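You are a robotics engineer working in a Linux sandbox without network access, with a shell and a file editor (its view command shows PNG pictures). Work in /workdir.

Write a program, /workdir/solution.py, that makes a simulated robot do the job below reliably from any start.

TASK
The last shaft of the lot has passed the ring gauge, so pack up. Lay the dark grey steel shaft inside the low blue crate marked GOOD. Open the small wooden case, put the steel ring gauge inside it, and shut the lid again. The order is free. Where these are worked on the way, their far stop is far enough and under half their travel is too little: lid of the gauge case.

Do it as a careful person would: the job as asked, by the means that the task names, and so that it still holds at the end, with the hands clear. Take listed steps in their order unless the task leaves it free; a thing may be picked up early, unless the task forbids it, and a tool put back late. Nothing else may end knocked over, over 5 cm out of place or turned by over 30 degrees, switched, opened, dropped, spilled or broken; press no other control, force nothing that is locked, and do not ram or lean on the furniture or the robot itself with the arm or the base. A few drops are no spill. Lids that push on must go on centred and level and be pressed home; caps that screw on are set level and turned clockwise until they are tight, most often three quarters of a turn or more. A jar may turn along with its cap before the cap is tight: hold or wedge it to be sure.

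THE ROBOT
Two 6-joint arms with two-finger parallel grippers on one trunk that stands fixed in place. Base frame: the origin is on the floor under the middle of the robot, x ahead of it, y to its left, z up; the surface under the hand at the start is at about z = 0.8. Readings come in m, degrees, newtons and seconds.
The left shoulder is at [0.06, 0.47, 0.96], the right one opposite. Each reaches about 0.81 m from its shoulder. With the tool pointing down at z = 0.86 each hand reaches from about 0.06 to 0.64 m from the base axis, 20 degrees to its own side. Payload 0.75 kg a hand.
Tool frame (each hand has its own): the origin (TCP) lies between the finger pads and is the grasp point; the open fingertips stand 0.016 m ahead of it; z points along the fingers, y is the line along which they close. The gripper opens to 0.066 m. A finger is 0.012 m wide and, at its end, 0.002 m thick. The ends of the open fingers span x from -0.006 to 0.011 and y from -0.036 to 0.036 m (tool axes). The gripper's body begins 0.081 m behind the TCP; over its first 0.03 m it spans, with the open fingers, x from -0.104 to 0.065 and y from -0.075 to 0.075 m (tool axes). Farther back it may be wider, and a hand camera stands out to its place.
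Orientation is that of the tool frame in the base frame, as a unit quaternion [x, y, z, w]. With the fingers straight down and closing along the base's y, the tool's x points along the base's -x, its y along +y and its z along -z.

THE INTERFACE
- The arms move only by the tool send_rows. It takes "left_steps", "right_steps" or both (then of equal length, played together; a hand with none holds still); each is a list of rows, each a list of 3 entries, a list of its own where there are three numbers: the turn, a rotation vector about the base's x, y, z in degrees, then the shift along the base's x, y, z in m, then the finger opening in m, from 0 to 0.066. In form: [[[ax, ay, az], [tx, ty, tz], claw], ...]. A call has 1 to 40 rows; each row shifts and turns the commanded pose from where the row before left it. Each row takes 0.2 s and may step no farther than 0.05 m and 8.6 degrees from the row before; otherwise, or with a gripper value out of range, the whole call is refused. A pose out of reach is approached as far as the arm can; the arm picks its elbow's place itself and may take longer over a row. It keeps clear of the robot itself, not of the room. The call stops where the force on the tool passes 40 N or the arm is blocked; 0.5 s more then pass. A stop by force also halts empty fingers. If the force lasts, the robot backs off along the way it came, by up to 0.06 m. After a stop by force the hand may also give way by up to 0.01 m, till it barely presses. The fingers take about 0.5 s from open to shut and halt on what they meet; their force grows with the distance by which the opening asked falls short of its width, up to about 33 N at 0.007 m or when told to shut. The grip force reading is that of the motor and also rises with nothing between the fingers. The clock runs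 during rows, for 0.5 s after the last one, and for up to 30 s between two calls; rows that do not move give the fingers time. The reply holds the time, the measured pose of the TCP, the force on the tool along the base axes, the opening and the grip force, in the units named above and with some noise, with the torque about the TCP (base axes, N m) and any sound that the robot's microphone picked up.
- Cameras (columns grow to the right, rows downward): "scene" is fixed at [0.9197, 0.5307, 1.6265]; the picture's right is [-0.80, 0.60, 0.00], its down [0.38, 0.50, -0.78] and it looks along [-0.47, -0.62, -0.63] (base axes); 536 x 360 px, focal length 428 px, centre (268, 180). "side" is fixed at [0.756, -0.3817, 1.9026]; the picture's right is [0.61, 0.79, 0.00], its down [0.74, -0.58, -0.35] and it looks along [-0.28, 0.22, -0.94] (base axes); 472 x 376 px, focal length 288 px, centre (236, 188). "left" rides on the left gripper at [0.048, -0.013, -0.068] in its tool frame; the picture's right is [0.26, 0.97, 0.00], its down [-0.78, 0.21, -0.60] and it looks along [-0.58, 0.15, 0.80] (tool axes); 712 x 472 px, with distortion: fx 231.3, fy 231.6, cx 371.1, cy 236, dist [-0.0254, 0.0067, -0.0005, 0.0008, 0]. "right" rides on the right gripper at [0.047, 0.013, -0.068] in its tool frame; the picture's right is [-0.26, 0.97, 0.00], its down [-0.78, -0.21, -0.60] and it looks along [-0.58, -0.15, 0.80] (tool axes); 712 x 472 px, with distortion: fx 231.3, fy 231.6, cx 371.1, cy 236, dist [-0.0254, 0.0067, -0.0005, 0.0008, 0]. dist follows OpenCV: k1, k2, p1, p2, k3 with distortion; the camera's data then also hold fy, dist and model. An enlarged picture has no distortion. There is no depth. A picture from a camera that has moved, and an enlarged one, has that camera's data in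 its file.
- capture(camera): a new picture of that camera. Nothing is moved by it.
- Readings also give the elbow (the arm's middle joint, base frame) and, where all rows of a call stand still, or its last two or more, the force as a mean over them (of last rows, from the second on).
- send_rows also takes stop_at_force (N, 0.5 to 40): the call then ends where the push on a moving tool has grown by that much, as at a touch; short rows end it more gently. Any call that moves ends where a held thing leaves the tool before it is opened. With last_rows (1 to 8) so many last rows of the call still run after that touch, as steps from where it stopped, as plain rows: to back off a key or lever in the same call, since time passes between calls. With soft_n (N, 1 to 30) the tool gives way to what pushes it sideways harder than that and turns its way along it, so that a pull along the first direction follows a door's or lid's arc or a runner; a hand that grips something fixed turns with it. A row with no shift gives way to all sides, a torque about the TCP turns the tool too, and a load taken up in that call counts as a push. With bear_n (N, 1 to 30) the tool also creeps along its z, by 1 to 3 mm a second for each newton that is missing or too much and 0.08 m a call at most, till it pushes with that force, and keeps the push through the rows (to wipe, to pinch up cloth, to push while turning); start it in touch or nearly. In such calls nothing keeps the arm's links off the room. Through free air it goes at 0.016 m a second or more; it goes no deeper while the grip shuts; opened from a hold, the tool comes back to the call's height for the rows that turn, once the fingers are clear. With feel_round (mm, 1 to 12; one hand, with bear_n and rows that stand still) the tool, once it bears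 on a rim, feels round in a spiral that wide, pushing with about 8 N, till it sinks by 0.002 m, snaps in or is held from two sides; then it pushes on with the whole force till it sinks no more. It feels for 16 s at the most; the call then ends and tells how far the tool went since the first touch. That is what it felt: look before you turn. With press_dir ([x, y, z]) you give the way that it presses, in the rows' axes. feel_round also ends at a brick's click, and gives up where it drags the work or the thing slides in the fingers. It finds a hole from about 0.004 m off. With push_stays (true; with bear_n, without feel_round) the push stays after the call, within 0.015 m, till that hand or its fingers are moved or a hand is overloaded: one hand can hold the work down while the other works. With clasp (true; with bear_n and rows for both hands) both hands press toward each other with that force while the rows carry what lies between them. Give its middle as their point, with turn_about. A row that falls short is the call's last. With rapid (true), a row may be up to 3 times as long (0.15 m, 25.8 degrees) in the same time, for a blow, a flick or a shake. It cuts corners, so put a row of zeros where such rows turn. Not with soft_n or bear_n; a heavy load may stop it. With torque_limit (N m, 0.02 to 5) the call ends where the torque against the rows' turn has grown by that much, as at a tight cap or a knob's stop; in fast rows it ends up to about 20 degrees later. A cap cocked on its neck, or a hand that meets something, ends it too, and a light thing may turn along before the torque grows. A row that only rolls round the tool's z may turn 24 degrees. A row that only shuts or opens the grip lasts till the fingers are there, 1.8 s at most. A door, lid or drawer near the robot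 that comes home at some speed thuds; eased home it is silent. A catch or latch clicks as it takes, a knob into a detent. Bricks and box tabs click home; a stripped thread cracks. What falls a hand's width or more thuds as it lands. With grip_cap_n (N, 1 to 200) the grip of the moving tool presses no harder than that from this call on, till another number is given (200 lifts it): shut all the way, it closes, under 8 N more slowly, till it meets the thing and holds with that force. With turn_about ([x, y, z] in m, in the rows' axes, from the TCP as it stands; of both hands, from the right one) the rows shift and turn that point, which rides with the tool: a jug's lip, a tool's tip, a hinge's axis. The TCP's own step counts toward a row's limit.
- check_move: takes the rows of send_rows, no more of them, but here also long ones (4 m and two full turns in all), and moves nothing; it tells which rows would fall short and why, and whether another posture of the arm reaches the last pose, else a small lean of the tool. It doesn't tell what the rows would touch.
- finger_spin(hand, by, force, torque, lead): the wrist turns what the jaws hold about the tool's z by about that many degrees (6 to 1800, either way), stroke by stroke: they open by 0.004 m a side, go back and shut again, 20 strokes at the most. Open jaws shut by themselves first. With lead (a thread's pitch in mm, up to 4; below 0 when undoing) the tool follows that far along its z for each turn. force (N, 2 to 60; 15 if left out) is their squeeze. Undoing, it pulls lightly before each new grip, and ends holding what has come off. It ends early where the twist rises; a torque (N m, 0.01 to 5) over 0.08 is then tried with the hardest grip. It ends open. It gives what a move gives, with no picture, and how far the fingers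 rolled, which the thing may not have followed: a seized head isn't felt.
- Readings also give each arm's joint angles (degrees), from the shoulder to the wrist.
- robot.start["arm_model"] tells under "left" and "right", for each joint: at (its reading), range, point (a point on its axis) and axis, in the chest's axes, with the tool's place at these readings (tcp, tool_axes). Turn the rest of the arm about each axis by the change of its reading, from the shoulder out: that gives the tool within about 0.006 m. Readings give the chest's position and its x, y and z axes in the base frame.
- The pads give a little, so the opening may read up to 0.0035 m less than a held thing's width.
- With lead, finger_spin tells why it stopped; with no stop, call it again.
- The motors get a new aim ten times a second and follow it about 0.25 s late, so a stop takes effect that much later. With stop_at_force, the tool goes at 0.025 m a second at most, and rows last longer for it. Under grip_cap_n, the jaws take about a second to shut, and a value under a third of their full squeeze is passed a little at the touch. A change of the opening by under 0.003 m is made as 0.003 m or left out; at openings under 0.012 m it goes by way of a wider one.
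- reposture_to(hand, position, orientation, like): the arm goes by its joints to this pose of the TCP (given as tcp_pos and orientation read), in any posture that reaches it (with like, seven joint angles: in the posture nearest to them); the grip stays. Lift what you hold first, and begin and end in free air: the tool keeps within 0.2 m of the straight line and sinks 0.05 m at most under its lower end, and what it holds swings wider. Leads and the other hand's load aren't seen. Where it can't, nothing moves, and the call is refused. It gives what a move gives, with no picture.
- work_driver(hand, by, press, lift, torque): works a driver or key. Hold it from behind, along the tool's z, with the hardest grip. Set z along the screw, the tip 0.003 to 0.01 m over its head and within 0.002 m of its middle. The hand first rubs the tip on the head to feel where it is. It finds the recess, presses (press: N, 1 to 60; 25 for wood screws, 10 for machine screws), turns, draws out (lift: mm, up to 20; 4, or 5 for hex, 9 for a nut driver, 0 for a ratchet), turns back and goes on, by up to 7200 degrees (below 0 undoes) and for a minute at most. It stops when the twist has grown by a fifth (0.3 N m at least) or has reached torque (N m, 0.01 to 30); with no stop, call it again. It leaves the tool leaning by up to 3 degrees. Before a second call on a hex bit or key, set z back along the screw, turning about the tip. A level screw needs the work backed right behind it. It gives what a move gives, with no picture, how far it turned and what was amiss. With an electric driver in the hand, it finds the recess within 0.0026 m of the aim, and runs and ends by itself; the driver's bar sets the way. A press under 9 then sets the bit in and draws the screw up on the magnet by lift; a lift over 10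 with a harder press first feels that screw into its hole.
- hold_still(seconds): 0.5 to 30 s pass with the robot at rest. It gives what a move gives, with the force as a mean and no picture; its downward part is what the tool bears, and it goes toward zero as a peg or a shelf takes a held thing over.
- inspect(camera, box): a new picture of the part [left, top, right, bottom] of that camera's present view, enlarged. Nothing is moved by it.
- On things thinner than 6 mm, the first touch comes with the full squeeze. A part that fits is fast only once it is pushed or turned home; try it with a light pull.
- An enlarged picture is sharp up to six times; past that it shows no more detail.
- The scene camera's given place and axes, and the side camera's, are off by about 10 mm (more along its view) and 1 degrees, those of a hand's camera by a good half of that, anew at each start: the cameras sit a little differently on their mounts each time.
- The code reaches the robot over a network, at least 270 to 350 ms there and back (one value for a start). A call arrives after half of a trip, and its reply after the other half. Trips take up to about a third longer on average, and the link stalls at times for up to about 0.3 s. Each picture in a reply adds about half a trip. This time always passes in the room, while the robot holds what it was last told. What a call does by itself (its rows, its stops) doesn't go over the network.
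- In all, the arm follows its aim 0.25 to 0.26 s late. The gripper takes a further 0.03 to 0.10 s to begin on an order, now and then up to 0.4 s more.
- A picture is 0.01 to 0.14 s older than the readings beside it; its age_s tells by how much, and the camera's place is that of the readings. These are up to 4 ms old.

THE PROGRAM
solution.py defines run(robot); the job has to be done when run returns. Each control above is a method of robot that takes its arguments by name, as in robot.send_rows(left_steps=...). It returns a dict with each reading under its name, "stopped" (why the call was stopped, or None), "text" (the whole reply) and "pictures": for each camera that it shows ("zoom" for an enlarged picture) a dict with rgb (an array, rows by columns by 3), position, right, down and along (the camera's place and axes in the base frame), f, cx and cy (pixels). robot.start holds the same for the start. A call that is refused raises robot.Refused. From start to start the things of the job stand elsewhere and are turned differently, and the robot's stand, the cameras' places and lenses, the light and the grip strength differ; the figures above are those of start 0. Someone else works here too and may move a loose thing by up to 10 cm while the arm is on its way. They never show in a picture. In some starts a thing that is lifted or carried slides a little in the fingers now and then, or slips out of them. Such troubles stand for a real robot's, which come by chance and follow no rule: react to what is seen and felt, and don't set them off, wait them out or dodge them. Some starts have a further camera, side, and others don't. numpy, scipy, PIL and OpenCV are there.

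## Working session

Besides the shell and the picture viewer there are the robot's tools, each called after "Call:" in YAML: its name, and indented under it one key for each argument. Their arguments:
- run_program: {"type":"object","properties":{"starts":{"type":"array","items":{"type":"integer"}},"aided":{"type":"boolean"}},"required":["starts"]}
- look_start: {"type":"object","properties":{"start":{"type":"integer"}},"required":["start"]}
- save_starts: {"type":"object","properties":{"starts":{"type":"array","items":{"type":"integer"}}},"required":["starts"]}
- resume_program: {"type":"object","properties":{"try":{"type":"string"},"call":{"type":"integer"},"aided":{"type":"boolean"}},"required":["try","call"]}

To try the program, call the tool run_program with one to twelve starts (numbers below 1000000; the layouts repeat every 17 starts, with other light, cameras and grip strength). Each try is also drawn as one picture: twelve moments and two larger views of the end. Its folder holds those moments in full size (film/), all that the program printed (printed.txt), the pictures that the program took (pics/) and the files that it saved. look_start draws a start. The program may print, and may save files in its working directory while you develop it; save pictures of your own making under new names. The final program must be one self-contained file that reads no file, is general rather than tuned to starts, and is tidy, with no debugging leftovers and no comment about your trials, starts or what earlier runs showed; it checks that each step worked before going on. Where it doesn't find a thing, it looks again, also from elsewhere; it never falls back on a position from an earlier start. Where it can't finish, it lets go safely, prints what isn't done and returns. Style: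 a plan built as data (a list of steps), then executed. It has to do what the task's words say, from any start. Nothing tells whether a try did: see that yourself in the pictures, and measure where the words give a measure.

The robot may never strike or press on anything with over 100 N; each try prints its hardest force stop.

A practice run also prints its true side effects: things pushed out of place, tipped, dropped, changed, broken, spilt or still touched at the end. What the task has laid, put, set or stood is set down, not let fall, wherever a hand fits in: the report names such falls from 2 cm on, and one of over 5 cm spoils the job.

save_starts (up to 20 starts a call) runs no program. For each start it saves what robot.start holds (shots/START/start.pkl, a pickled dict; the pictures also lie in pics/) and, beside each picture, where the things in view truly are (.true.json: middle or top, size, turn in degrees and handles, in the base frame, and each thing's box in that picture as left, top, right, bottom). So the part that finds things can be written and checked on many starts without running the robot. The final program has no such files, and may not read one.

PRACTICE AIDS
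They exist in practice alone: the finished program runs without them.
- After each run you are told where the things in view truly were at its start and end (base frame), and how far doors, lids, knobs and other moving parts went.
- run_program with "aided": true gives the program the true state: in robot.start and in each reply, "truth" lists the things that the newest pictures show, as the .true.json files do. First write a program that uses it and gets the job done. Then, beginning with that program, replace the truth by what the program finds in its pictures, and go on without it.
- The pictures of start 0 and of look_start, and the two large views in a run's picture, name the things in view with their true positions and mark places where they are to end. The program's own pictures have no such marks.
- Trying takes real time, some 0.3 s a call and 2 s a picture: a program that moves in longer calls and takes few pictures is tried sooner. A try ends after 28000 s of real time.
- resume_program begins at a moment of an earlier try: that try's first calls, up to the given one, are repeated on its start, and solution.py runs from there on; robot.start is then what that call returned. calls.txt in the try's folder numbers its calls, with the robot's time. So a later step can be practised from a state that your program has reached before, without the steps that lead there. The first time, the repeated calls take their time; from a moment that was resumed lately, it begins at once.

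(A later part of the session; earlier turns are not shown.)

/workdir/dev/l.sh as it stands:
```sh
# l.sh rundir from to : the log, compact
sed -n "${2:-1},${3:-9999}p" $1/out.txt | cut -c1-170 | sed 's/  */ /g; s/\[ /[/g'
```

Call:
run_program:
  starts: [1,13,14,10,6,8]
  aided: true

```text
start 1: the program ran to its end; ended at 210 s after 99 calls; force stops 0; side effects: none; picture: runs/015_start1/film.png
truly, at the start (base frame, m): dark steel shaft middle [0.4, -0.077, 0.805], turned -57.0 degrees; crate for good shafts top [0.783, -0.318, 0.814], turned 88.0 degrees; lid of the gauge case middle [0.443, 0.23, 0.824], turned to -0.0 degrees (shut 0.0, open 105.0); 10 mm GO ring gauge middle [0.415, 0.085, 0.805], turned 143.0 degrees; gauge case top [0.442, 0.23, 0.806], turned 96.0 degrees; dial arm middle [0.588, 0.016, 0.925], turned to -0.0 degrees (shut 0.0, open 100.0); wooden gauge case middle [0.442, 0.23, 0.81], turned 96.0 degrees; steel shaft middle [0.608, -0.311, 0.819], turned 88.0 degrees; steel shaft middle [0.618, -0.312, 0.819], turned 88.0 degrees; steel shaft middle [0.629, -0.312, 0.819], turned 88.0 degrees
truly, at the end (base frame, m): dark steel shaft middle [0.745, -0.329, 0.819], turned -138.0 degrees; crate for good shafts top [0.783, -0.318, 0.814], turned 88.0 degrees; lid of the gauge case middle [0.432, 0.232, 0.824], turned to -0.0 degrees (shut 0.0, open 105.0); 10 mm GO ring gauge middle [0.431, 0.233, 0.811], turned -81.0 degrees; gauge case top [0.431, 0.232, 0.806], turned 96.0 degrees; wooden gauge case middle [0.431, 0.232, 0.81], turned 96.0 degrees; steel shaft middle [0.608, -0.311, 0.819], turned 88.0 degrees; steel shaft middle [0.618, -0.312, 0.819], turned 88.0 degrees; steel shaft middle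 [0.629, -0.312, 0.819], turned 88.0 degrees; steel shaft middle [0.647, 0.475, 0.805], turned 180.0 degrees; steel shaft middle [0.651, 0.444, 0.805], turned -180.0 degrees; steel shaft middle [0.648, 0.496, 0.805], turned -180.0 degrees; steel shaft middle [0.647, 0.506, 0.805], turned -180.0 degrees; steel shaft middle [0.659, 0.454, 0.805], turned -180.0 degrees; red-marked steel shaft middle [0.662, 0.465, 0.805], turned -180.0 degrees; steel shaft middle [0.662, 0.486, 0.805], turned -180.0 degrees
truly, parts that move: lid of the gauge case turns from 0 (shut) to 105 (open) degrees: -0 at the start, -0 to 98.3 on the way, -0 at the end; dial arm turns from 0 (shut) to 100 (open) degrees: -0 at the start, -0 to -0 on the way, -0 at the end; dial needle turns from 0 (shut) to 576 (open) degrees: -0.1 at the start, -0.1 to -0.1 on the way, -0.1 at the end; dial plunger slides from 0 (shut) to 8 (open) mm: -0 at the start, -0 to -0 on the way, -0 at the end; sliding jaw of the caliper slides from 0 (shut) to 130 (open) mm: 20 at the start, 20 to 20 on the way, 20 at the end

start 13: the program ran to its end; ended at 246 s after 113 calls; force stops 0; side effects: none; picture: runs/015_start13/film.png
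truly, at the start (base frame, m): dark steel shaft middle [0.344, -0.127, 0.805], turned -179.0 degrees; crate for good shafts top [0.797, -0.198, 0.814], turned 91.0 degrees; lid of the gauge case middle [0.336, 0.191, 0.824], turned to -0.0 degrees (shut 0.0, open 105.0); 10 mm GO ring gauge middle [0.46, 0.009, 0.805], turned -56.0 degrees; gauge case top [0.335, 0.191, 0.806], turned 66.0 degrees; wooden gauge case middle [0.335, 0.191, 0.81], turned 66.0 degrees; dial arm middle [0.588, 0.116, 0.925], turned to -0.0 degrees (shut 0.0, open 100.0); dial plunger middle [0.575, 0.12, 0.874], slid to -0.0 (shut 0.0, open 0.008); steel shaft middle [0.622, -0.2, 0.819], turned 91.0 degrees; steel shaft middle [0.632, -0.2, 0.819], turned 91.0 degrees
truly, at the end (base frame, m): dark steel shaft middle [0.344, -0.127, 0.805], turned -179.0 degrees; crate for good shafts top [0.797, -0.198, 0.814], turned 91.0 degrees; lid of the gauge case middle [0.333, 0.196, 0.824], turned to -0.0 degrees (shut 0.0, open 105.0); 10 mm GO ring gauge middle [0.331, 0.195, 0.811], turned 165.0 degrees; gauge case top [0.333, 0.196, 0.806], turned 66.0 degrees; wooden gauge case middle [0.333, 0.196, 0.81], turned 66.0 degrees; reject crate middle [0.62, -0.54, 0.837], turned -90.0 degrees; steel shaft middle [0.651, 0.544, 0.805], turned 180.0 degrees; dial arm middle [0.588, 0.116, 0.925], turned to -0.0 degrees (shut 0.0, open 100.0); steel shaft middle [0.647, 0.575, 0.805], turned 180.0 degrees; steel shaft middle [0.622, -0.2, 0.819], turned 91.0 degrees; steel shaft middle [0.66, 0.554, 0.805], turned 180.0 degrees; red-marked steel shaft middle [0.662, 0.565, 0.805], turned 180.0 degrees; steel shaft middle [0.632, -0.2, 0.819], turned 91.0 degrees; steel shaft middle [0.648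, 0.595, 0.805], turned 180.0 degrees; steel shaft middle [0.647, 0.606, 0.805], turned 180.0 degrees
truly, parts that move: lid of the gauge case turns from 0 (shut) to 105 (open) degrees: -0 at the start, -0 to 105 on the way, -0 at the end; dial arm turns from 0 (shut) to 100 (open) degrees: -0 at the start, -0 to -0 on the way, -0 at the end; dial plunger slides from 0 (shut) to 8 (open) mm: -0 at the start, -0 to -0 on the way, -0 at the end; right bench drawer slides from 0 (shut) to 340 (open) mm: 0 at the start, 0 to 0 on the way, 0 at the end; dial needle turns from 0 (shut) to 576 (open) degrees: -0.1 at the start, -0.1 to -0.1 on the way, -0.1 at the end; sliding jaw of the caliper slides from 0 (shut) to 130 (open) mm: 20 at the start, 20 to 20 on the way, 20 at the end
lay the shaft in the crate: the shaft is out of reach
lay the shaft in the crate: the shaft is out of reach
lay the shaft in the crate: the shaft is out of reach
lay the shaft in the crate: the shaft is out of reach
lay the shaft in the crate: the shaft is out of reach
lay the shaft in the crate: the shaft is out of reach
lay the shaft in the crate: the shaft is out of reach
Not done: lay the shaft in the crate

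start 14: the program ran to its end; ended at 265 s after 117 calls; force stops 0; side effects: none; picture: runs/015_start14/film.png
truly, at the start (base frame, m): dark steel shaft middle [0.31, -0.173, 0.805], turned 90.0 degrees; crate for good shafts top [0.741, -0.258, 0.814], turned 86.0 degrees; lid of the gauge case middle [0.444, 0.122, 0.824], turned to -0.0 degrees (shut 0.0, open 105.0); 10 mm GO ring gauge middle [0.447, -0.109, 0.805], turned 99.0 degrees; gauge case top [0.445, 0.122, 0.806], turned -82.0 degrees; wooden gauge case middle [0.445, 0.122, 0.81], turned -82.0 degrees; steel shaft middle [0.566, -0.247, 0.819], turned 86.0 degrees; steel shaft middle [0.577, -0.248, 0.819], turned 86.0 degrees; steel shaft middle [0.587, -0.248, 0.819], turned 86.0 degrees; dial arm middle [0.638, 0.066, 0.925], turned to -0.0 degrees (shut 0.0, open 100.0); dial plunger middle [0.625, 0.07, 0.874], slid to -0.0 (shut 0.0, open 0.008)
truly, at the end (base frame, m): dark steel shaft middle [0.702, -0.258, 0.819], turned 46.0 degrees; crate for good shafts top [0.741, -0.258, 0.814], turned 86.0 degrees; lid of the gauge case middle [0.441, 0.12, 0.824], turned to -0.0 degrees (shut 0.0, open 105.0); 10 mm GO ring gauge middle [0.437, 0.12, 0.811], turned 96.0 degrees; gauge case top [0.442, 0.12, 0.806], turned -83.0 degrees; steel shaft middle [0.566, -0.247, 0.819], turned 86.0 degrees; steel shaft middle [0.576, -0.248, 0.819], turned 86.0 degrees; steel shaft middle [0.587, -0.248, 0.819], turned 86.0 degrees; wooden gauge case middle [0.442, 0.12, 0.81], turned -83.0 degrees; right bench drawer middle [0.443, -0.43, 0.652], slid to 0.0 (shut 0.0, open 0.34); reject crate middle [0.67, -0.59, 0.837], turned -90.0 degrees; steel shaft middle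 [0.701, 0.494, 0.805], turned -180.0 degrees; steel shaft middle [0.697, 0.525, 0.805], turned 180.0 degrees; steel shaft middle [0.709, 0.504, 0.805], turned -180.0 degrees; steel shaft middle [0.698, 0.546, 0.805], turned -180.0 degrees; steel shaft middle [0.697, 0.556, 0.805], turned -180.0 degrees
truly, parts that move: lid of the gauge case turns from 0 (shut) to 105 (open) degrees: -0 at the start, -0 to 105 on the way, -0 at the end; dial arm turns from 0 (shut) to 100 (open) degrees: -0 at the start, -0 to -0 on the way, -0 at the end; dial plunger slides from 0 (shut) to 8 (open) mm: -0 at the start, -0 to -0 on the way, -0 at the end; right bench drawer slides from 0 (shut) to 340 (open) mm: 0 at the start, 0 to 0 on the way, 0 at the end; dial needle turns from 0 (shut) to 576 (open) degrees: -0.1 at the start, -0.1 to -0.1 on the way, -0.1 at the end; digital scale tare button slides from 0 (shut) to 2 (open) mm: -0 at the start, -0 to -0 on the way, -0 at the end; sliding jaw of the caliper slides from 0 (shut) to 130 (open) mm: 20 at the start, 20 to 20 on the way, 20 at the end

start 10: the program ran to its end; ended at 425 s after 187 calls; force stops 0; side effects: none; picture: runs/015_start10/film.png
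truly, at the start (base frame, m): dark steel shaft middle [0.365, -0.213, 0.805], turned 122.0 degrees; crate for good shafts top [0.73, -0.32, 0.814], turned -90.0 degrees; lid of the gauge case middle [0.39, 0.254, 0.824], turned to -0.0 degrees (shut 0.0, open 105.0); 10 mm GO ring gauge middle [0.486, -0.091, 0.805], turned -89.0 degrees; gauge case top [0.391, 0.254, 0.806], turned -87.0 degrees; wooden gauge case middle [0.391, 0.254, 0.81], turned -87.0 degrees; dial needle middle [0.564, 0.02, 0.931], turned to -0.1 degrees (shut 0.0, open 576.0); dial arm middle [0.588, 0.016, 0.925], turned to -0.0 degrees (shut 0.0, open 100.0); dial plunger middle [0.575, 0.02, 0.874], slid to -0.0 (shut 0.0, open 0.008); steel shaft middle [0.651, 0.444, 0.805], turned 180.0 degrees; steel shaft middle [0.659, 0.454, 0.805], turned 180.0 degrees
truly, at the end (base frame, m): dark steel shaft middle [0.686, -0.328, 0.819], turned 50.0 degrees; crate for good shafts top [0.73, -0.32, 0.814], turned -90.0 degrees; lid of the gauge case middle [0.477, 0.268, 0.868], turned to 85.8 degrees (shut 0.0, open 105.0); 10 mm GO ring gauge middle [0.486, -0.091, 0.805], turned -89.0 degrees; gauge case top [0.432, 0.257, 0.806], turned -76.0 degrees; wooden gauge case middle [0.432, 0.257, 0.81], turned -76.0 degrees; steel shaft middle [0.647, 0.475, 0.805], turned 180.0 degrees; steel shaft middle [0.651, 0.444, 0.805], turned 180.0 degrees; steel shaft middle [0.648, 0.495, 0.805], turned 180.0 degrees; steel shaft middle [0.647, 0.506, 0.805], turned 180.0 degrees; steel shaft middle [0.659, 0.454, 0.805], turned 180.0 degrees; red-marked steel shaft middle [0.662, 0.465, 0.805], turned 180.0 degrees; steel shaft middle [0.662, 0.485, 0.805], turned 180.0 degrees; yellow-marked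 steel shaft middle [0.657, 0.515, 0.805], turned 180.0 degrees; reject crate middle [0.62, -0.64, 0.837], turned -90.0 degrees
truly, parts that move: lid of the gauge case turns from 0 (shut) to 105 (open) degrees: -0 at the start, -0 to 85.8 on the way, 85.8 at the end; dial needle turns from 0 (shut) to 576 (open) degrees: -0.1 at the start, -0.1 to -0.1 on the way, -0.1 at the end; dial arm turns from 0 (shut) to 100 (open) degrees: -0 at the start, -0 to -0 on the way, -0 at the end; dial plunger slides from 0 (shut) to 8 (open) mm: -0 at the start, -0 to -0 on the way, -0 at the end; sliding jaw of the caliper slides from 0 (shut) to 130 (open) mm: 20 at the start, 20 to 20 on the way, 20 at the end
Not done: open the case; put the ring gauge in the case; shut the case

start 6: the program ran to its end; ended at 273 s after 126 calls; force stops 0; side effects: none; picture: runs/015_start6/film.png
truly, at the start (base frame, m): dark steel shaft middle [0.266, -0.088, 0.805], turned 72.0 degrees; crate for good shafts top [0.73, -0.37, 0.814], turned -90.0 degrees; lid of the gauge case middle [0.345, 0.173, 0.824], turned to -0.0 degrees (shut 0.0, open 105.0); 10 mm GO ring gauge middle [0.415, -0.075, 0.805], turned -18.0 degrees; gauge case top [0.344, 0.173, 0.806], turned 55.0 degrees; wooden gauge case middle [0.344, 0.173, 0.81], turned 55.0 degrees; dial arm middle [0.588, -0.034, 0.925], turned to -0.0 degrees (shut 0.0, open 100.0); dial plunger middle [0.575, -0.03, 0.874], slid to -0.0 (shut 0.0, open 0.008)
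truly, at the end (base frame, m): dark steel shaft middle [0.694, -0.373, 0.819], turned 50.0 degrees; crate for good shafts top [0.73, -0.37, 0.814], turned -90.0 degrees; lid of the gauge case middle [0.34, 0.175, 0.824], turned to -0.0 degrees (shut 0.0, open 105.0); 10 mm GO ring gauge middle [0.341, 0.175, 0.811], turned -155.0 degrees; gauge case top [0.339, 0.175, 0.806], turned 57.0 degrees; wooden gauge case middle [0.339, 0.175, 0.81], turned 57.0 degrees; steel shaft middle [0.647, 0.425, 0.805], turned 180.0 degrees; steel shaft middle [0.647, 0.456, 0.805], turned -180.0 degrees; steel shaft middle [0.648, 0.446, 0.805], turned -180.0 degrees; steel shaft middle [0.651, 0.394, 0.805], turned -180.0 degrees; yellow-marked steel shaft middle [0.657, 0.465, 0.805], turned 180.0 degrees; steel shaft middle [0.659, 0.404, 0.805], turned -180.0 degrees; red-marked steel shaft middle [0.662, 0.415, 0.805], turned -180.0 degrees; steel shaft middle [0.662, 0.436, 0.805], turned -180.0 degrees; reject crate middle [0.62, -0.69, 0.837], turned -90.0 degrees; steel shaft middle [0.555, 0.752, 0.819], turned -90.0 degrees
truly, parts that move: lid of the gauge case turns from 0 (shut) to 105 (open) degrees: -0 at the start, -0 to 105 on the way, -0 at the end; dial arm turns from 0 (shut) to 100 (open) degrees: -0 at the start, -0 to -0 on the way, -0 at the end; dial plunger slides from 0 (shut) to 8 (open) mm: -0 at the start, -0 to -0 on the way, -0 at the end; right bench drawer slides from 0 (shut) to 340 (open) mm: 0 at the start, 0 to 0 on the way, 0 at the end; dial needle turns from 0 (shut) to 576 (open) degrees: -0.1 at the start, -0.1 to -0.1 on the way, -0.1 at the end; digital scale tare button slides from 0 (shut) to 2 (open) mm: -0 at the start, -0 to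 -0 on the way, -0 at the end; sliding jaw of the caliper slides from 0 (shut) to 130 (open) mm: 20 at the start, 20 to 20 on the way, 20 at the end

start 8: the program ran to its end; ended at 230 s after 104 calls; force stops 0; side effects: none; picture: runs/015_start8/film.png
truly, at the start (base frame, m): dark steel shaft middle [0.285, -0.216, 0.805], turned 77.0 degrees; crate for good shafts top [0.73, -0.37, 0.814], turned -90.0 degrees; lid of the gauge case middle [0.361, 0.132, 0.824], turned to -0.0 degrees (shut 0.0, open 105.0); 10 mm GO ring gauge middle [0.407, -0.09, 0.805], turned -106.0 degrees; gauge case top [0.361, 0.133, 0.806], turned -16.0 degrees; dial needle middle [0.564, -0.03, 0.931], turned to -0.1 degrees (shut 0.0, open 576.0); wooden gauge case middle [0.361, 0.133, 0.81], turned -16.0 degrees; dial arm middle [0.588, -0.034, 0.925], turned to -0.0 degrees (shut 0.0, open 100.0); dial plunger middle [0.575, -0.03, 0.874], slid to -0.0 (shut 0.0, open 0.008)
truly, at the end (base frame, m): dark steel shaft middle [0.689, -0.37, 0.819], turned -50.0 degrees; crate for good shafts top [0.73, -0.37, 0.814], turned -90.0 degrees; lid of the gauge case middle [0.36, 0.135, 0.824], turned to -0.0 degrees (shut 0.0, open 105.0); 10 mm GO ring gauge middle [0.359, 0.133, 0.811], turned 25.0 degrees; gauge case top [0.361, 0.136, 0.806], turned -18.0 degrees; wooden gauge case middle [0.361, 0.136, 0.81], turned -18.0 degrees; steel shaft middle [0.647, 0.425, 0.805], turned 180.0 degrees; steel shaft middle [0.647, 0.456, 0.805], turned 180.0 degrees; steel shaft middle [0.648, 0.445, 0.805], turned 180.0 degrees; steel shaft middle [0.651, 0.394, 0.805], turned 180.0 degrees; yellow-marked steel shaft middle [0.657, 0.465, 0.805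], turned 180.0 degrees; steel shaft middle [0.659, 0.404, 0.805], turned 180.0 degrees; red-marked steel shaft middle [0.662, 0.415, 0.805], turned 180.0 degrees; steel shaft middle [0.662, 0.435, 0.805], turned 180.0 degrees; reject crate middle [0.62, -0.69, 0.837], turned -90.0 degrees; crate for good shafts middle [0.73, -0.37, 0.837], turned -90.0 degrees
truly, parts that move: lid of the gauge case turns from 0 (shut) to 105 (open) degrees: -0 at the start, -0 to 105 on the way, -0 at the end; dial needle turns from 0 (shut) to 576 (open) degrees: -0.1 at the start, -0.1 to -0.1 on the way, -0.1 at the end; dial arm turns from 0 (shut) to 100 (open) degrees: -0 at the start, -0 to -0 on the way, -0 at the end; dial plunger slides from 0 (shut) to 8 (open) mm: -0 at the start, -0 to -0 on the way, -0 at the end; sliding jaw of the caliper slides from 0 (shut) to 130 (open) mm: 20 at the start, 20 to 20 on the way, 20 at the end
```

```bash
cd /workdir; for s in 1 14 6 8; do echo "$s: $(grep -E '^(route|swing|berth)' runs/015_start$s/out.txt | sed 's/  */ /g' | tr '\n' '|')"; done;  n=$(grep -n "STEP open" runs/015_start10/out.txt | cut -d: -f1); bash dev/l.sh runs/015_start10 $n $((n+62)) | grep -v search | cut -c1-110
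```

```text
1: route 8.7 right 35 crate|berth 6.1 [-37.5 -8.5 15. ] [ 45. -10. 35.]|swing 0.8 left [ 0. 0. -10.]|route 1.4 left -20 case|berth 0.7 [0.3 0. 6.3] [ 0. 0. -20.]|swing 0.4 left [ 0. 0. -15.]|
14: route 5.0 right 30 crate|berth 3.3 [-37.8 1.4 14.7] [ 50. -10. 30.]|swing 1.0 left [ 0. 0. -20.]|route 5.5 right 0 None|berth 2.1 [330. -0. 0.] [30. 0. 0.]|route 0.6 left -10 case|berth 0.3 [7.1 0. 6.1] [ 0. 0. -10.]|swing 0.7 left [180. 0. 20.]|
6: route 3.4 right 20 crate|berth 2.8 [-37.7 0.3 14.6] [ 50. -20. 20.]|swing 0.7 left [ 0. 0. -15.]|swing 0.7 left [ 0. 0. -15.]|route 3.6 left 30 case|berth 1.9 [ 0.3 -0.4 6.3] [195. 0. 20.]|swing 0.4 left [ 0. 0. -15.]|
8: route 2.9 right 15 crate|berth 2.4 [-37.9 0.1 14.5] [-50. 20. 15.]|swing 0.8 left [ 0. 0. -15.]|route 3.9 left 30 case|berth 1.6 [-0.5 0. 6.7] [180. 0. 30.]|swing 0.5 left [ 0. 0. -15.]|
STEP open the case
 t73 c30 r -> [330 -423 1000 | 0 0 0] e [1.4 0.7 9.8] F [14 2 3] op 66.1 
 t77 c31 l -> [352 258 960 | -36 0 0] e [-1.9 1.5 -1.2] F [1 0 7] op 66.1 
M#11_1 l case free 0.81 at [387.4 252. ] yaw 0.5 lid -0.0 off [-3.6 -2. ] 177.5 truelid -0.0 dz -1.8
M#11_2 l case free 0.81 at [392.2 253. ] yaw 0.8 lid -0.0 off [1.2 -1. ] 177.8 truelid -0.0 dz -2.0
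M#11_3 l case free 0.99 at [388.7 252.1] yaw 181.1 lid 0.0 off [-2.3 -1.9] -1.9 truelid -0.0 dz -1.8
M#11_4 l case free 0.61 at [393.6 250.2] yaw 1.4 lid 99.8 off [2.6 -3.8] 178.4 truelid -0.0 dz -9.5
M#11_5 l case free 0.39 at [393.2 249.9] yaw 181.4 lid 103.7 off [2.2 -4.1] -1.6 truelid -0.0 dz -9.3
swing 1.0 left [0. 0. -15.]
 grip l (0.066,) op 66.1 gf 0.1 F [-2 0 -3] [348 262 956 | -36 0 -1] 
 t90 c34 l -> [321 251 866 | 181 0 -15] e [0.2 0.2 2.3] F [2 -2 8] op 66.1 
M#12_1 l case stay 1.00 at [388.1 251.6] yaw 182.1 lid 0.0 off [-2.9 -2.4] -0.9 truelid -0.0 dz 0.8
 t92 c36 l -> [328 249 837 | 182 0 -15] e [0.1 -1.2 -0.2] F [0 -2 8] op 66.1 
M#13_1 l case stay 1.00 at [388.1 251.4] yaw 182.4 lid 0.0 off [-2.9 -2.6] -0.6 truelid -0.0 dz -0.1
 t95 c38 l -> [334 249 817 | 182 0 -15] e [1.7 0.6 -0.1] F [2 0 7] op 66.1 
 t96 c39 l -> [334 249 817 | -178 0 -15] e [-0.5 -0.6 0.3] F [8 -11 -7] op 66.1 
 grip l (0,) op 27.7 gf 6.4 F [-4 5 0] [333 248 818 | -178 0 -15] 
 t102 c41 l -> [337 249 840 | 182 0 -15] e [0.6 -0.2 -1.6] F [-1 0 -13] op 27.7 
 t103 c42 l -> [345 250 861 | 182 0 -15] e [-0.4 0.9 0.3] F [-1 -1 -12] op 27.7 
 t105 c43 l -> [358 250 880 | 182 0 -15] e [-0.2 0.7 -0.7] F [0 0 -11] op 27.7 
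 MOVED gauge case [391. 254. 810.] -> [395. 253. 810.] yaw -87.0 -87.0 t 106.2
 t106 c44 l -> [375 251 895 | 182 0 -15] e [0.7 -0.7 0.9] F [-13 9 -1] op 27.7 
 t108 c45 l -> [395 252 904 | 182 0 -15] e [-2.1 -0.5 0.6] F [-12 8 -1] op 27.7 
 MOVED gauge case [395. 253. 810.] -> [400. 253. 822.] yaw -86.0 -86.0 t 109.2
 t109 c46 l -> [417 253 910 | 182 0 -15] e [1.2 0.2 1.3] F [-13 8 -1] op 27.7 
 MOVED gauge case [400. 253. 822.] -> [405. 253. 829.] yaw -86.0 -86.0 t 110.6
 t111 c47 l -> [439 254 911 | 182 0 -15] e [1.9 0.8 -0.4] F [-13 9 -1] op 27.7 
 MOVED gauge case [405. 253. 829.] -> [417. 254. 840.] yaw -86.0 -86.0 t 112.1
 t112 c48 l -> [462 255 907 | 182 0 -15] e [-0.3 1. -2.3] F [-14 9 -2] op 27.7 
 grip l (0.055,) op 55.5 gf 0.2 F [-5 5 -4] [461 255 905 | -178 -0 -14] 
 MOVED gauge case [417. 254. 840.] -> [395. 252. 810.] yaw -86.0 -86.0 t 115.3
 t115 c50 l -> [451 255 944 | -178 -0 -14] e [-0.4 -2. -1.7] F [0 1 -10] op 55.5 
 t123 c51 l -> [361 269 957 | -34 0 8] e [-0.5 1.1 2.3] F [13 -8 3] op 55.5 
 grip l (0.066,) op 66.1 gf 0.1 F [5 -3 2] [361 271 959 | -33 0 8] 
M#14_1 l case stay 0.38 at [388.2 255.5] yaw 183.1 lid 103.8 off [-6.8 3.5] -0.9 truelid -0.0 dz -4.8
M#14_2 l case free 0.37 at [388.8 253.3] yaw 182.8 lid 103.8 off [-6.2 1.3] -1.2 truelid -0.0 dz -7.3
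M#14_3 l case free 0.41 at [389.2 251.7] yaw 182.8 lid 92.2 off [-5.8 -0.3] -1.2 truelid -0.0 dz -7.9
M#14_4 l case free 0.53 at [400. 250.] yaw 362.6 lid 98.1 off [5. -2.] 178.6 truelid -0.0 dz 0.3
M#14_5 l case free 1.00 at [392.7 249.7] yaw 183.3 lid -0.0 off [-2.3 -2.3] -0.7 truelid -0.0 dz 0.0
M#14_6 l case free 0.78 at [394.1 250. ] yaw 363.0 lid -0.0 off [-0.9 -2. ] 179.0 truelid -0.0 dz -0.0
swing 1.0 left [0. 0. -15.]
 grip l (0.066,) op 66.1 gf 0.0 F [4 -4 2] [360 271 959 | -33 0 7] 
 t136 c55 l -> [325 246 865 | 183 0 -15] e [-1.3 -0.8 -0.3] F [1 -3 7] op 66.1 
M#15_1 l case stay 1.00 at [392.2 250.5] yaw 183.5 lid -0.0 off [-2.8 -1.5] -0.5 truelid -0.0 dz 0.5
 t139 c57 l -> [333 247 837 | 183 0 -15] e [2.5 1.5 -0.6] F [2 -4 7] op 66.1 
M#16_1 l case stay 1.00 at [392.5 250.4] yaw 183.6 lid 0.0 off [-2.5 -1.6] -0.4 truelid -0.0 dz -0.5
 t141 c59 l -> [338 247 817 | 184 0 -15] e [-0.8 1.1 -1.3] F [-2 1 7] op 66.1 
 t142 c60 l -> [338 247 817 | -176 0 -15] e [0.7 -1.2 1.2] F [9 -10 -7] op 66.1 
 t143 c61 l -> [338 247 817 | -176 0 -15] e [1.1 0.2 0. ] F [0 -1 5] op 66.1 
 grip l (0,) op 27.7 gf 5.9 F [1 1 1] [339 247 818 | -176 0 -15] 
 t149 c63 l -> [341 247 840 | 184 0 -15] e [-0.3 0.1 0.1] F [0 0 -12] op 27.7 
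 t151 c64 l -> [350 248 861 | 184 0 -15] e [0.6 -0.7 -0.3] F [0 -1 -11] op 27.7 
 t152 c65 l -> [362 248 880 | 184 0 -15] e [-0. 0.8 0.2] F [-1 -1 -12] op 27.7 
 t154 c66 l -> [379 250 895 | 184 0 -15] e [-0.6 1. -0.2] F [-11 8 -3] op 27.7 
 MOVED gauge case [395. 252. 810.] -> [400. 252. 811.] yaw -86.0 -86.0 t 155.2
 t155 c67 l -> [399 251 904 | 184 0 -15] e [-0.8 -0.5 -0.4] F [-13 10 0] op 27.7 
 MOVED gauge case [400. 252. 811.] -> [402. 252. 817.] yaw -86.0 -86.0 t 156.6
 t157 c68 l -> [421 252 910 | 184 0 -15] e [0.8 -0.3 1.5] F [-13 9 -1] op 27.7 
 MOVED gauge case [402. 252. 817.] -> [406. 252. 825.] yaw -86.0 -86.0 t 158.1
```

```bash
cd /workdir; ls; wc -l dev/p/*.py dev/tail.py; cat dev/p/1_geo.py dev/p/2_things.py
```

```text
__pycache__
dev
pics
runs
shots
solution.py
start0
   99 dev/p/1_geo.py
  128 dev/p/2_things.py
  229 dev/p/3_view.py
  262 dev/p/4_arm.py
  488 dev/p/5_job.py
   81 dev/tail.py
 1287 total
"""Pack up the inspection bench: the shaft into the GOOD crate, the ring gauge into its case.

Things are found by their colour and measured by fitting their outlines in the hand cameras'
pictures. Each fit also refines an estimate of how far the arm truly is from its readings.
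Poses are 4 x 4 matrices in the base frame; lengths are in metres, angles in radians.
"""
from contextlib import suppress
from dataclasses import dataclass
from typing import Callable

import cv2
import numpy as np
from scipy.ndimage import gaussian_filter1d, map_coordinates
from scipy.spatial.transform import Rotation

DEG = np.pi / 180
UP = np.array([0.0, 0.0, 1.0])
BENCH = 0.80                                # height of the bench
WORK_AREA = ((0.12, -0.60), (0.68, 0.55))   # the part of the bench that the hands can reach


class Trouble(Exception):
    """A step did not go as planned."""


class Missing(Trouble):
    """A thing is nowhere to be seen."""


# ---------------------------------------------------------------- geometry

def frame(position=(0, 0, 0), turn=(0, 0, 0)):
    """A pose from a position and a rotation vector or matrix."""
    pose = np.eye(4)
    pose[:3, :3] = turn if np.ndim(turn) == 2 else cv2.Rodrigues(np.array(turn, float))[0]
    pose[:3, 3] = position
    return pose


def placed(pose, points):
    """Points given in a frame, in the frame's parent."""
    return np.asarray(points) @ pose[:3, :3].T + pose[:3, 3]


def local(pose, points):
    """Points given in a frame's parent, in the frame."""
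    return (np.asarray(points) - pose[:3, 3]) @ pose[:3, :3]


def shifted(pose, change):
    """The pose shifted by change[:3] and turned about its own origin by change[3:]."""
    return frame(pose[:3, 3] + change[:3], frame(turn=change[3:])[:3, :3] @ pose[:3, :3])


def difference(goal, pose):
    """The change that takes pose to goal."""
    turn = Rotation.from_matrix(goal[:3, :3] @ pose[:3, :3].T).as_rotvec()
    return np.r_[goal[:3, 3] - pose[:3, 3], turn]


def wrapped(angle, period=2 * np.pi):
    return (angle + period / 2) % period - period / 2


def grid(*axes):
    """All combinations of the given values, one to a row."""
    return np.stack(np.meshgrid(*axes, indexing="ij"), -1).reshape(-1, len(axes)).astype(float)


def box(low, high):
    return grid(*zip(low, high))


def circle(radius, count, height=0.0):
    angle = np.arange(count) * 2 * np.pi / count
    return np.c_[radius * np.cos(angle), radius * np.sin(angle), np.full(count, height)]


def box_edges(low, high, spacing=0.012):
    """Points along the twelve edges of a box."""
    points = []
    for axis in range(3):
        values = list(zip(low, high))
        count = int(np.ceil((high[axis] - low[axis]) / spacing)) + 1
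        values[axis] = np.linspace(low[axis], high[axis], count)
        points.append(grid(*values))
    return np.unique(np.vstack(points), axis=0)


def clearance(points, obstacles):
    """The distance of each point from the nearest of some boxes (pose, low, high); < 0 inside."""
    least = np.ones(points.shape[:-1])
    for pose, low, high in obstacles:
        inner = local(pose, points)
        out = np.maximum(np.array(low) - inner, inner - np.array(high))
        least = np.minimum(least, np.linalg.norm(np.maximum(out, 0), axis=-1) + np.minimum(out.max(-1), 0))
    return least


# ---------------------------------------------------------------- the things on the bench
# A thing's state is (x, y, yaw, lid angle); its frame stands on the bench under its middle.

SHAFT_LENGTH, SHAFT_RADIUS = 0.25, 0.005
RING_RADIUS, RING_HEIGHT = 0.016, 0.010
CRATE_OUTER, CRATE_INNER = (0.205, 0.150), (0.185, 0.130)   # half sizes
CRATE_FLOOR, CRATE_RIM = 0.014, 0.075
CASE_INNER, CASE_FLOOR = (0.037, 0.062), 0.006
CASE_BODY = ((-0.045, -0.07, 0.0), (0.045, 0.07, 0.02))     # x points from the hinge to the tab
CASE_LID = ((-0.045, -0.07, 0.02), (0.045, 0.07, 0.028))
CASE_TAB = ((0.045, -0.014, 0.022), (0.060, 0.014, 0.0245))
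HINGE = np.array([-0.045, 0.0, 0.02])
LID_SHUT, LID_OPEN = 0.0, 104 * DEG
STAND_PLATE = ((-0.08, -0.11, 0.0), (0.08, 0.11, 0.022))
STAND_BLOCKS = ((-0.06, -0.09, 0.0), (0.065, 0.09, 0.11))
STAND_DIAL = ((-0.05, -0.035, 0.0), (0.065, 0.035, 0.175))


@dataclass(frozen=True, eq=False)
class Thing:
    name: str
    colour: str         # the kind of colour that marks it
    height: float
    marks: Callable     # lid angle -> points that show its colour, and groups of points beside it
    parts: Callable     # lid angle -> the corners of its convex parts
    solids: Callable    # lid angle -> boxes (pose, low, high) to keep clear of
    slack: float        # how far its true outline may be from its parts
    yaws: np.ndarray    # the turns at which it is sought
    cell: float         # the spacing at which it is sought
    sight: float        # how far back the hand stands to see all of it
    area: tuple = WORK_AREA


def stance(state, level=BENCH):
    return frame((state[0], state[1], level), (0, 0, state[2]))


def swing(angle):
    """How the lid's frame lies in the case's when it is open by this angle."""
    return frame(HINGE, (0, -angle, 0)) @ frame(-HINGE)


def sides(half_x, half_y, height):
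    """Four rows of points along the sides of a rectangle."""
    xs, ys = np.linspace(-0.85, 0.85, 6) * half_x, np.linspace(-0.85, 0.85, 6) * half_y
    return ([grid([side * half_x], ys, [height]) for side in (-1, 1)]
            + [grid(xs, [side * half_y], [height]) for side in (-1, 1)])


def fixed_boxes(*boxes):
    return lambda _: [(np.eye(4), low, high) for low, high in boxes]


def walls(outer, inner, height):
    (x, y), (inner_x, inner_y) = outer, inner
    return [((-x, -y, 0), (-inner_x, y, height)), ((inner_x, -y, 0), (x, y, height)),
            ((-x, -y, 0), (x, -inner_y, height)), ((-x, inner_y, 0), (x, y, height))]


def shaft_marks(_):
    along = np.linspace(-0.12, 0.12, 17)
    return grid(along, [0], [SHAFT_RADIUS]), [grid(along, [side * 0.013], [0]) for side in (-1, 1)]


def shaft_parts(_):
    ends = [circle(0.0048, 12, side * SHAFT_LENGTH / 2) for side in (-1, 1)]
    return [np.vstack(ends)[:, [2, 0, 1]] + SHAFT_RADIUS * UP]


def ring_marks(_):
    inside = np.vstack([circle(0.009, 8, RING_HEIGHT), circle(0.013, 12, RING_HEIGHT / 2)])
    return inside, [np.roll(circle(0.024, 24), 3 * k, 0)[:12] for k in range(8)]


def ring_parts(_):
    return [np.vstack([circle(RING_RADIUS, 32, height) for height in (0.0005, 0.0095)])]


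def crate_marks(_):
    return np.vstack(sides(0.195, 0.14, CRATE_RIM) + sides(0.195, 0.14, 0.005)), sides(0.225, 0.17, 0)


def crate_parts(_, radius=0.015):
    x, y = np.array(CRATE_OUTER) - radius
    foot = grid((-x, x), (-y, y), [0.002])[:, None] + circle(radius - 0.003, 12)
    rim = grid((-x, x), (-y, y), [CRATE_RIM])[:, None] + circle(radius, 12)
    return [np.reshape([foot, rim], (-1, 3))]


def case_marks(angle):
    inside = np.vstack(sides(0.04, 0.065, 0.002) + [placed(swing(angle), row) for row in sides(0.04, 0.065, 0.028)])
    around = sides(0.056, 0.081, 0)
    return inside, around if angle < 20 * DEG else around[1:2]


def case_parts(angle):
    return [box(*CASE_BODY), placed(swing(angle), box(*CASE_LID)), placed(swing(angle), box(*CASE_TAB))]


def case_solids(angle):
    body = [(np.eye(4), *wall) for wall in walls(CASE_BODY[1][:2], CASE_INNER, CASE_BODY[1][2])]
    return body + [(swing(angle), *CASE_LID), (swing(angle), *CASE_TAB)]


def stand_marks(_):
    return np.vstack(sides(0.072, 0.102, 0.02)), [np.vstack(sides(0.095, 0.125, 0))]


SHAFT = Thing("shaft", "steel", 2 * SHAFT_RADIUS, shaft_marks, shaft_parts,
              fixed_boxes(((-0.125, -0.005, 0), (0.125, 0.005, 0.01))),
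              slack=0.0008, yaws=np.arange(0, 180, 1.5) * DEG, cell=0.002, sight=0.17)
RING = Thing("ring gauge", "steel", RING_HEIGHT, ring_marks, ring_parts,
             fixed_boxes(((-0.015, -0.015, 0), (0.015, 0.015, 0.01))),
             slack=0.0005, yaws=np.zeros(1), cell=0.0015, sight=0.13)
CRATE = Thing("crate", "blue", CRATE_RIM, crate_marks, crate_parts,
              fixed_boxes(*walls(CRATE_OUTER, CRATE_INNER, CRATE_RIM)),
              slack=0.003, yaws=np.arange(-45, 46, 3) * DEG, cell=0.005, sight=0.22,
              area=((0.5, -0.7), (1.0, 0.3)))
CASE = Thing("case", "wood", CASE_LID[1][2], case_marks, case_parts, case_solids,
             slack=0.0004, yaws=np.arange(0, 360, 4) * DEG, cell=0.003, sight=0.16)
STAND = Thing("dial stand", "grey", STAND_PLATE[1][2], stand_marks, lambda _: [box(*STAND_PLATE)],
              fixed_boxes(STAND_PLATE, STAND_BLOCKS, STAND_DIAL),
              slack=0.003, yaws=np.arange(-10, 11, 5) * DEG, cell=0.004, sight=0.2,
              area=((0.5, -0.3), (0.8, 0.4)))
THINGS = (SHAFT, RING, CASE, CRATE, STAND)
INSIDES = {CRATE: (CRATE_INNER, CRATE_FLOOR), CASE: (CASE_INNER, CASE_FLOOR)}
```

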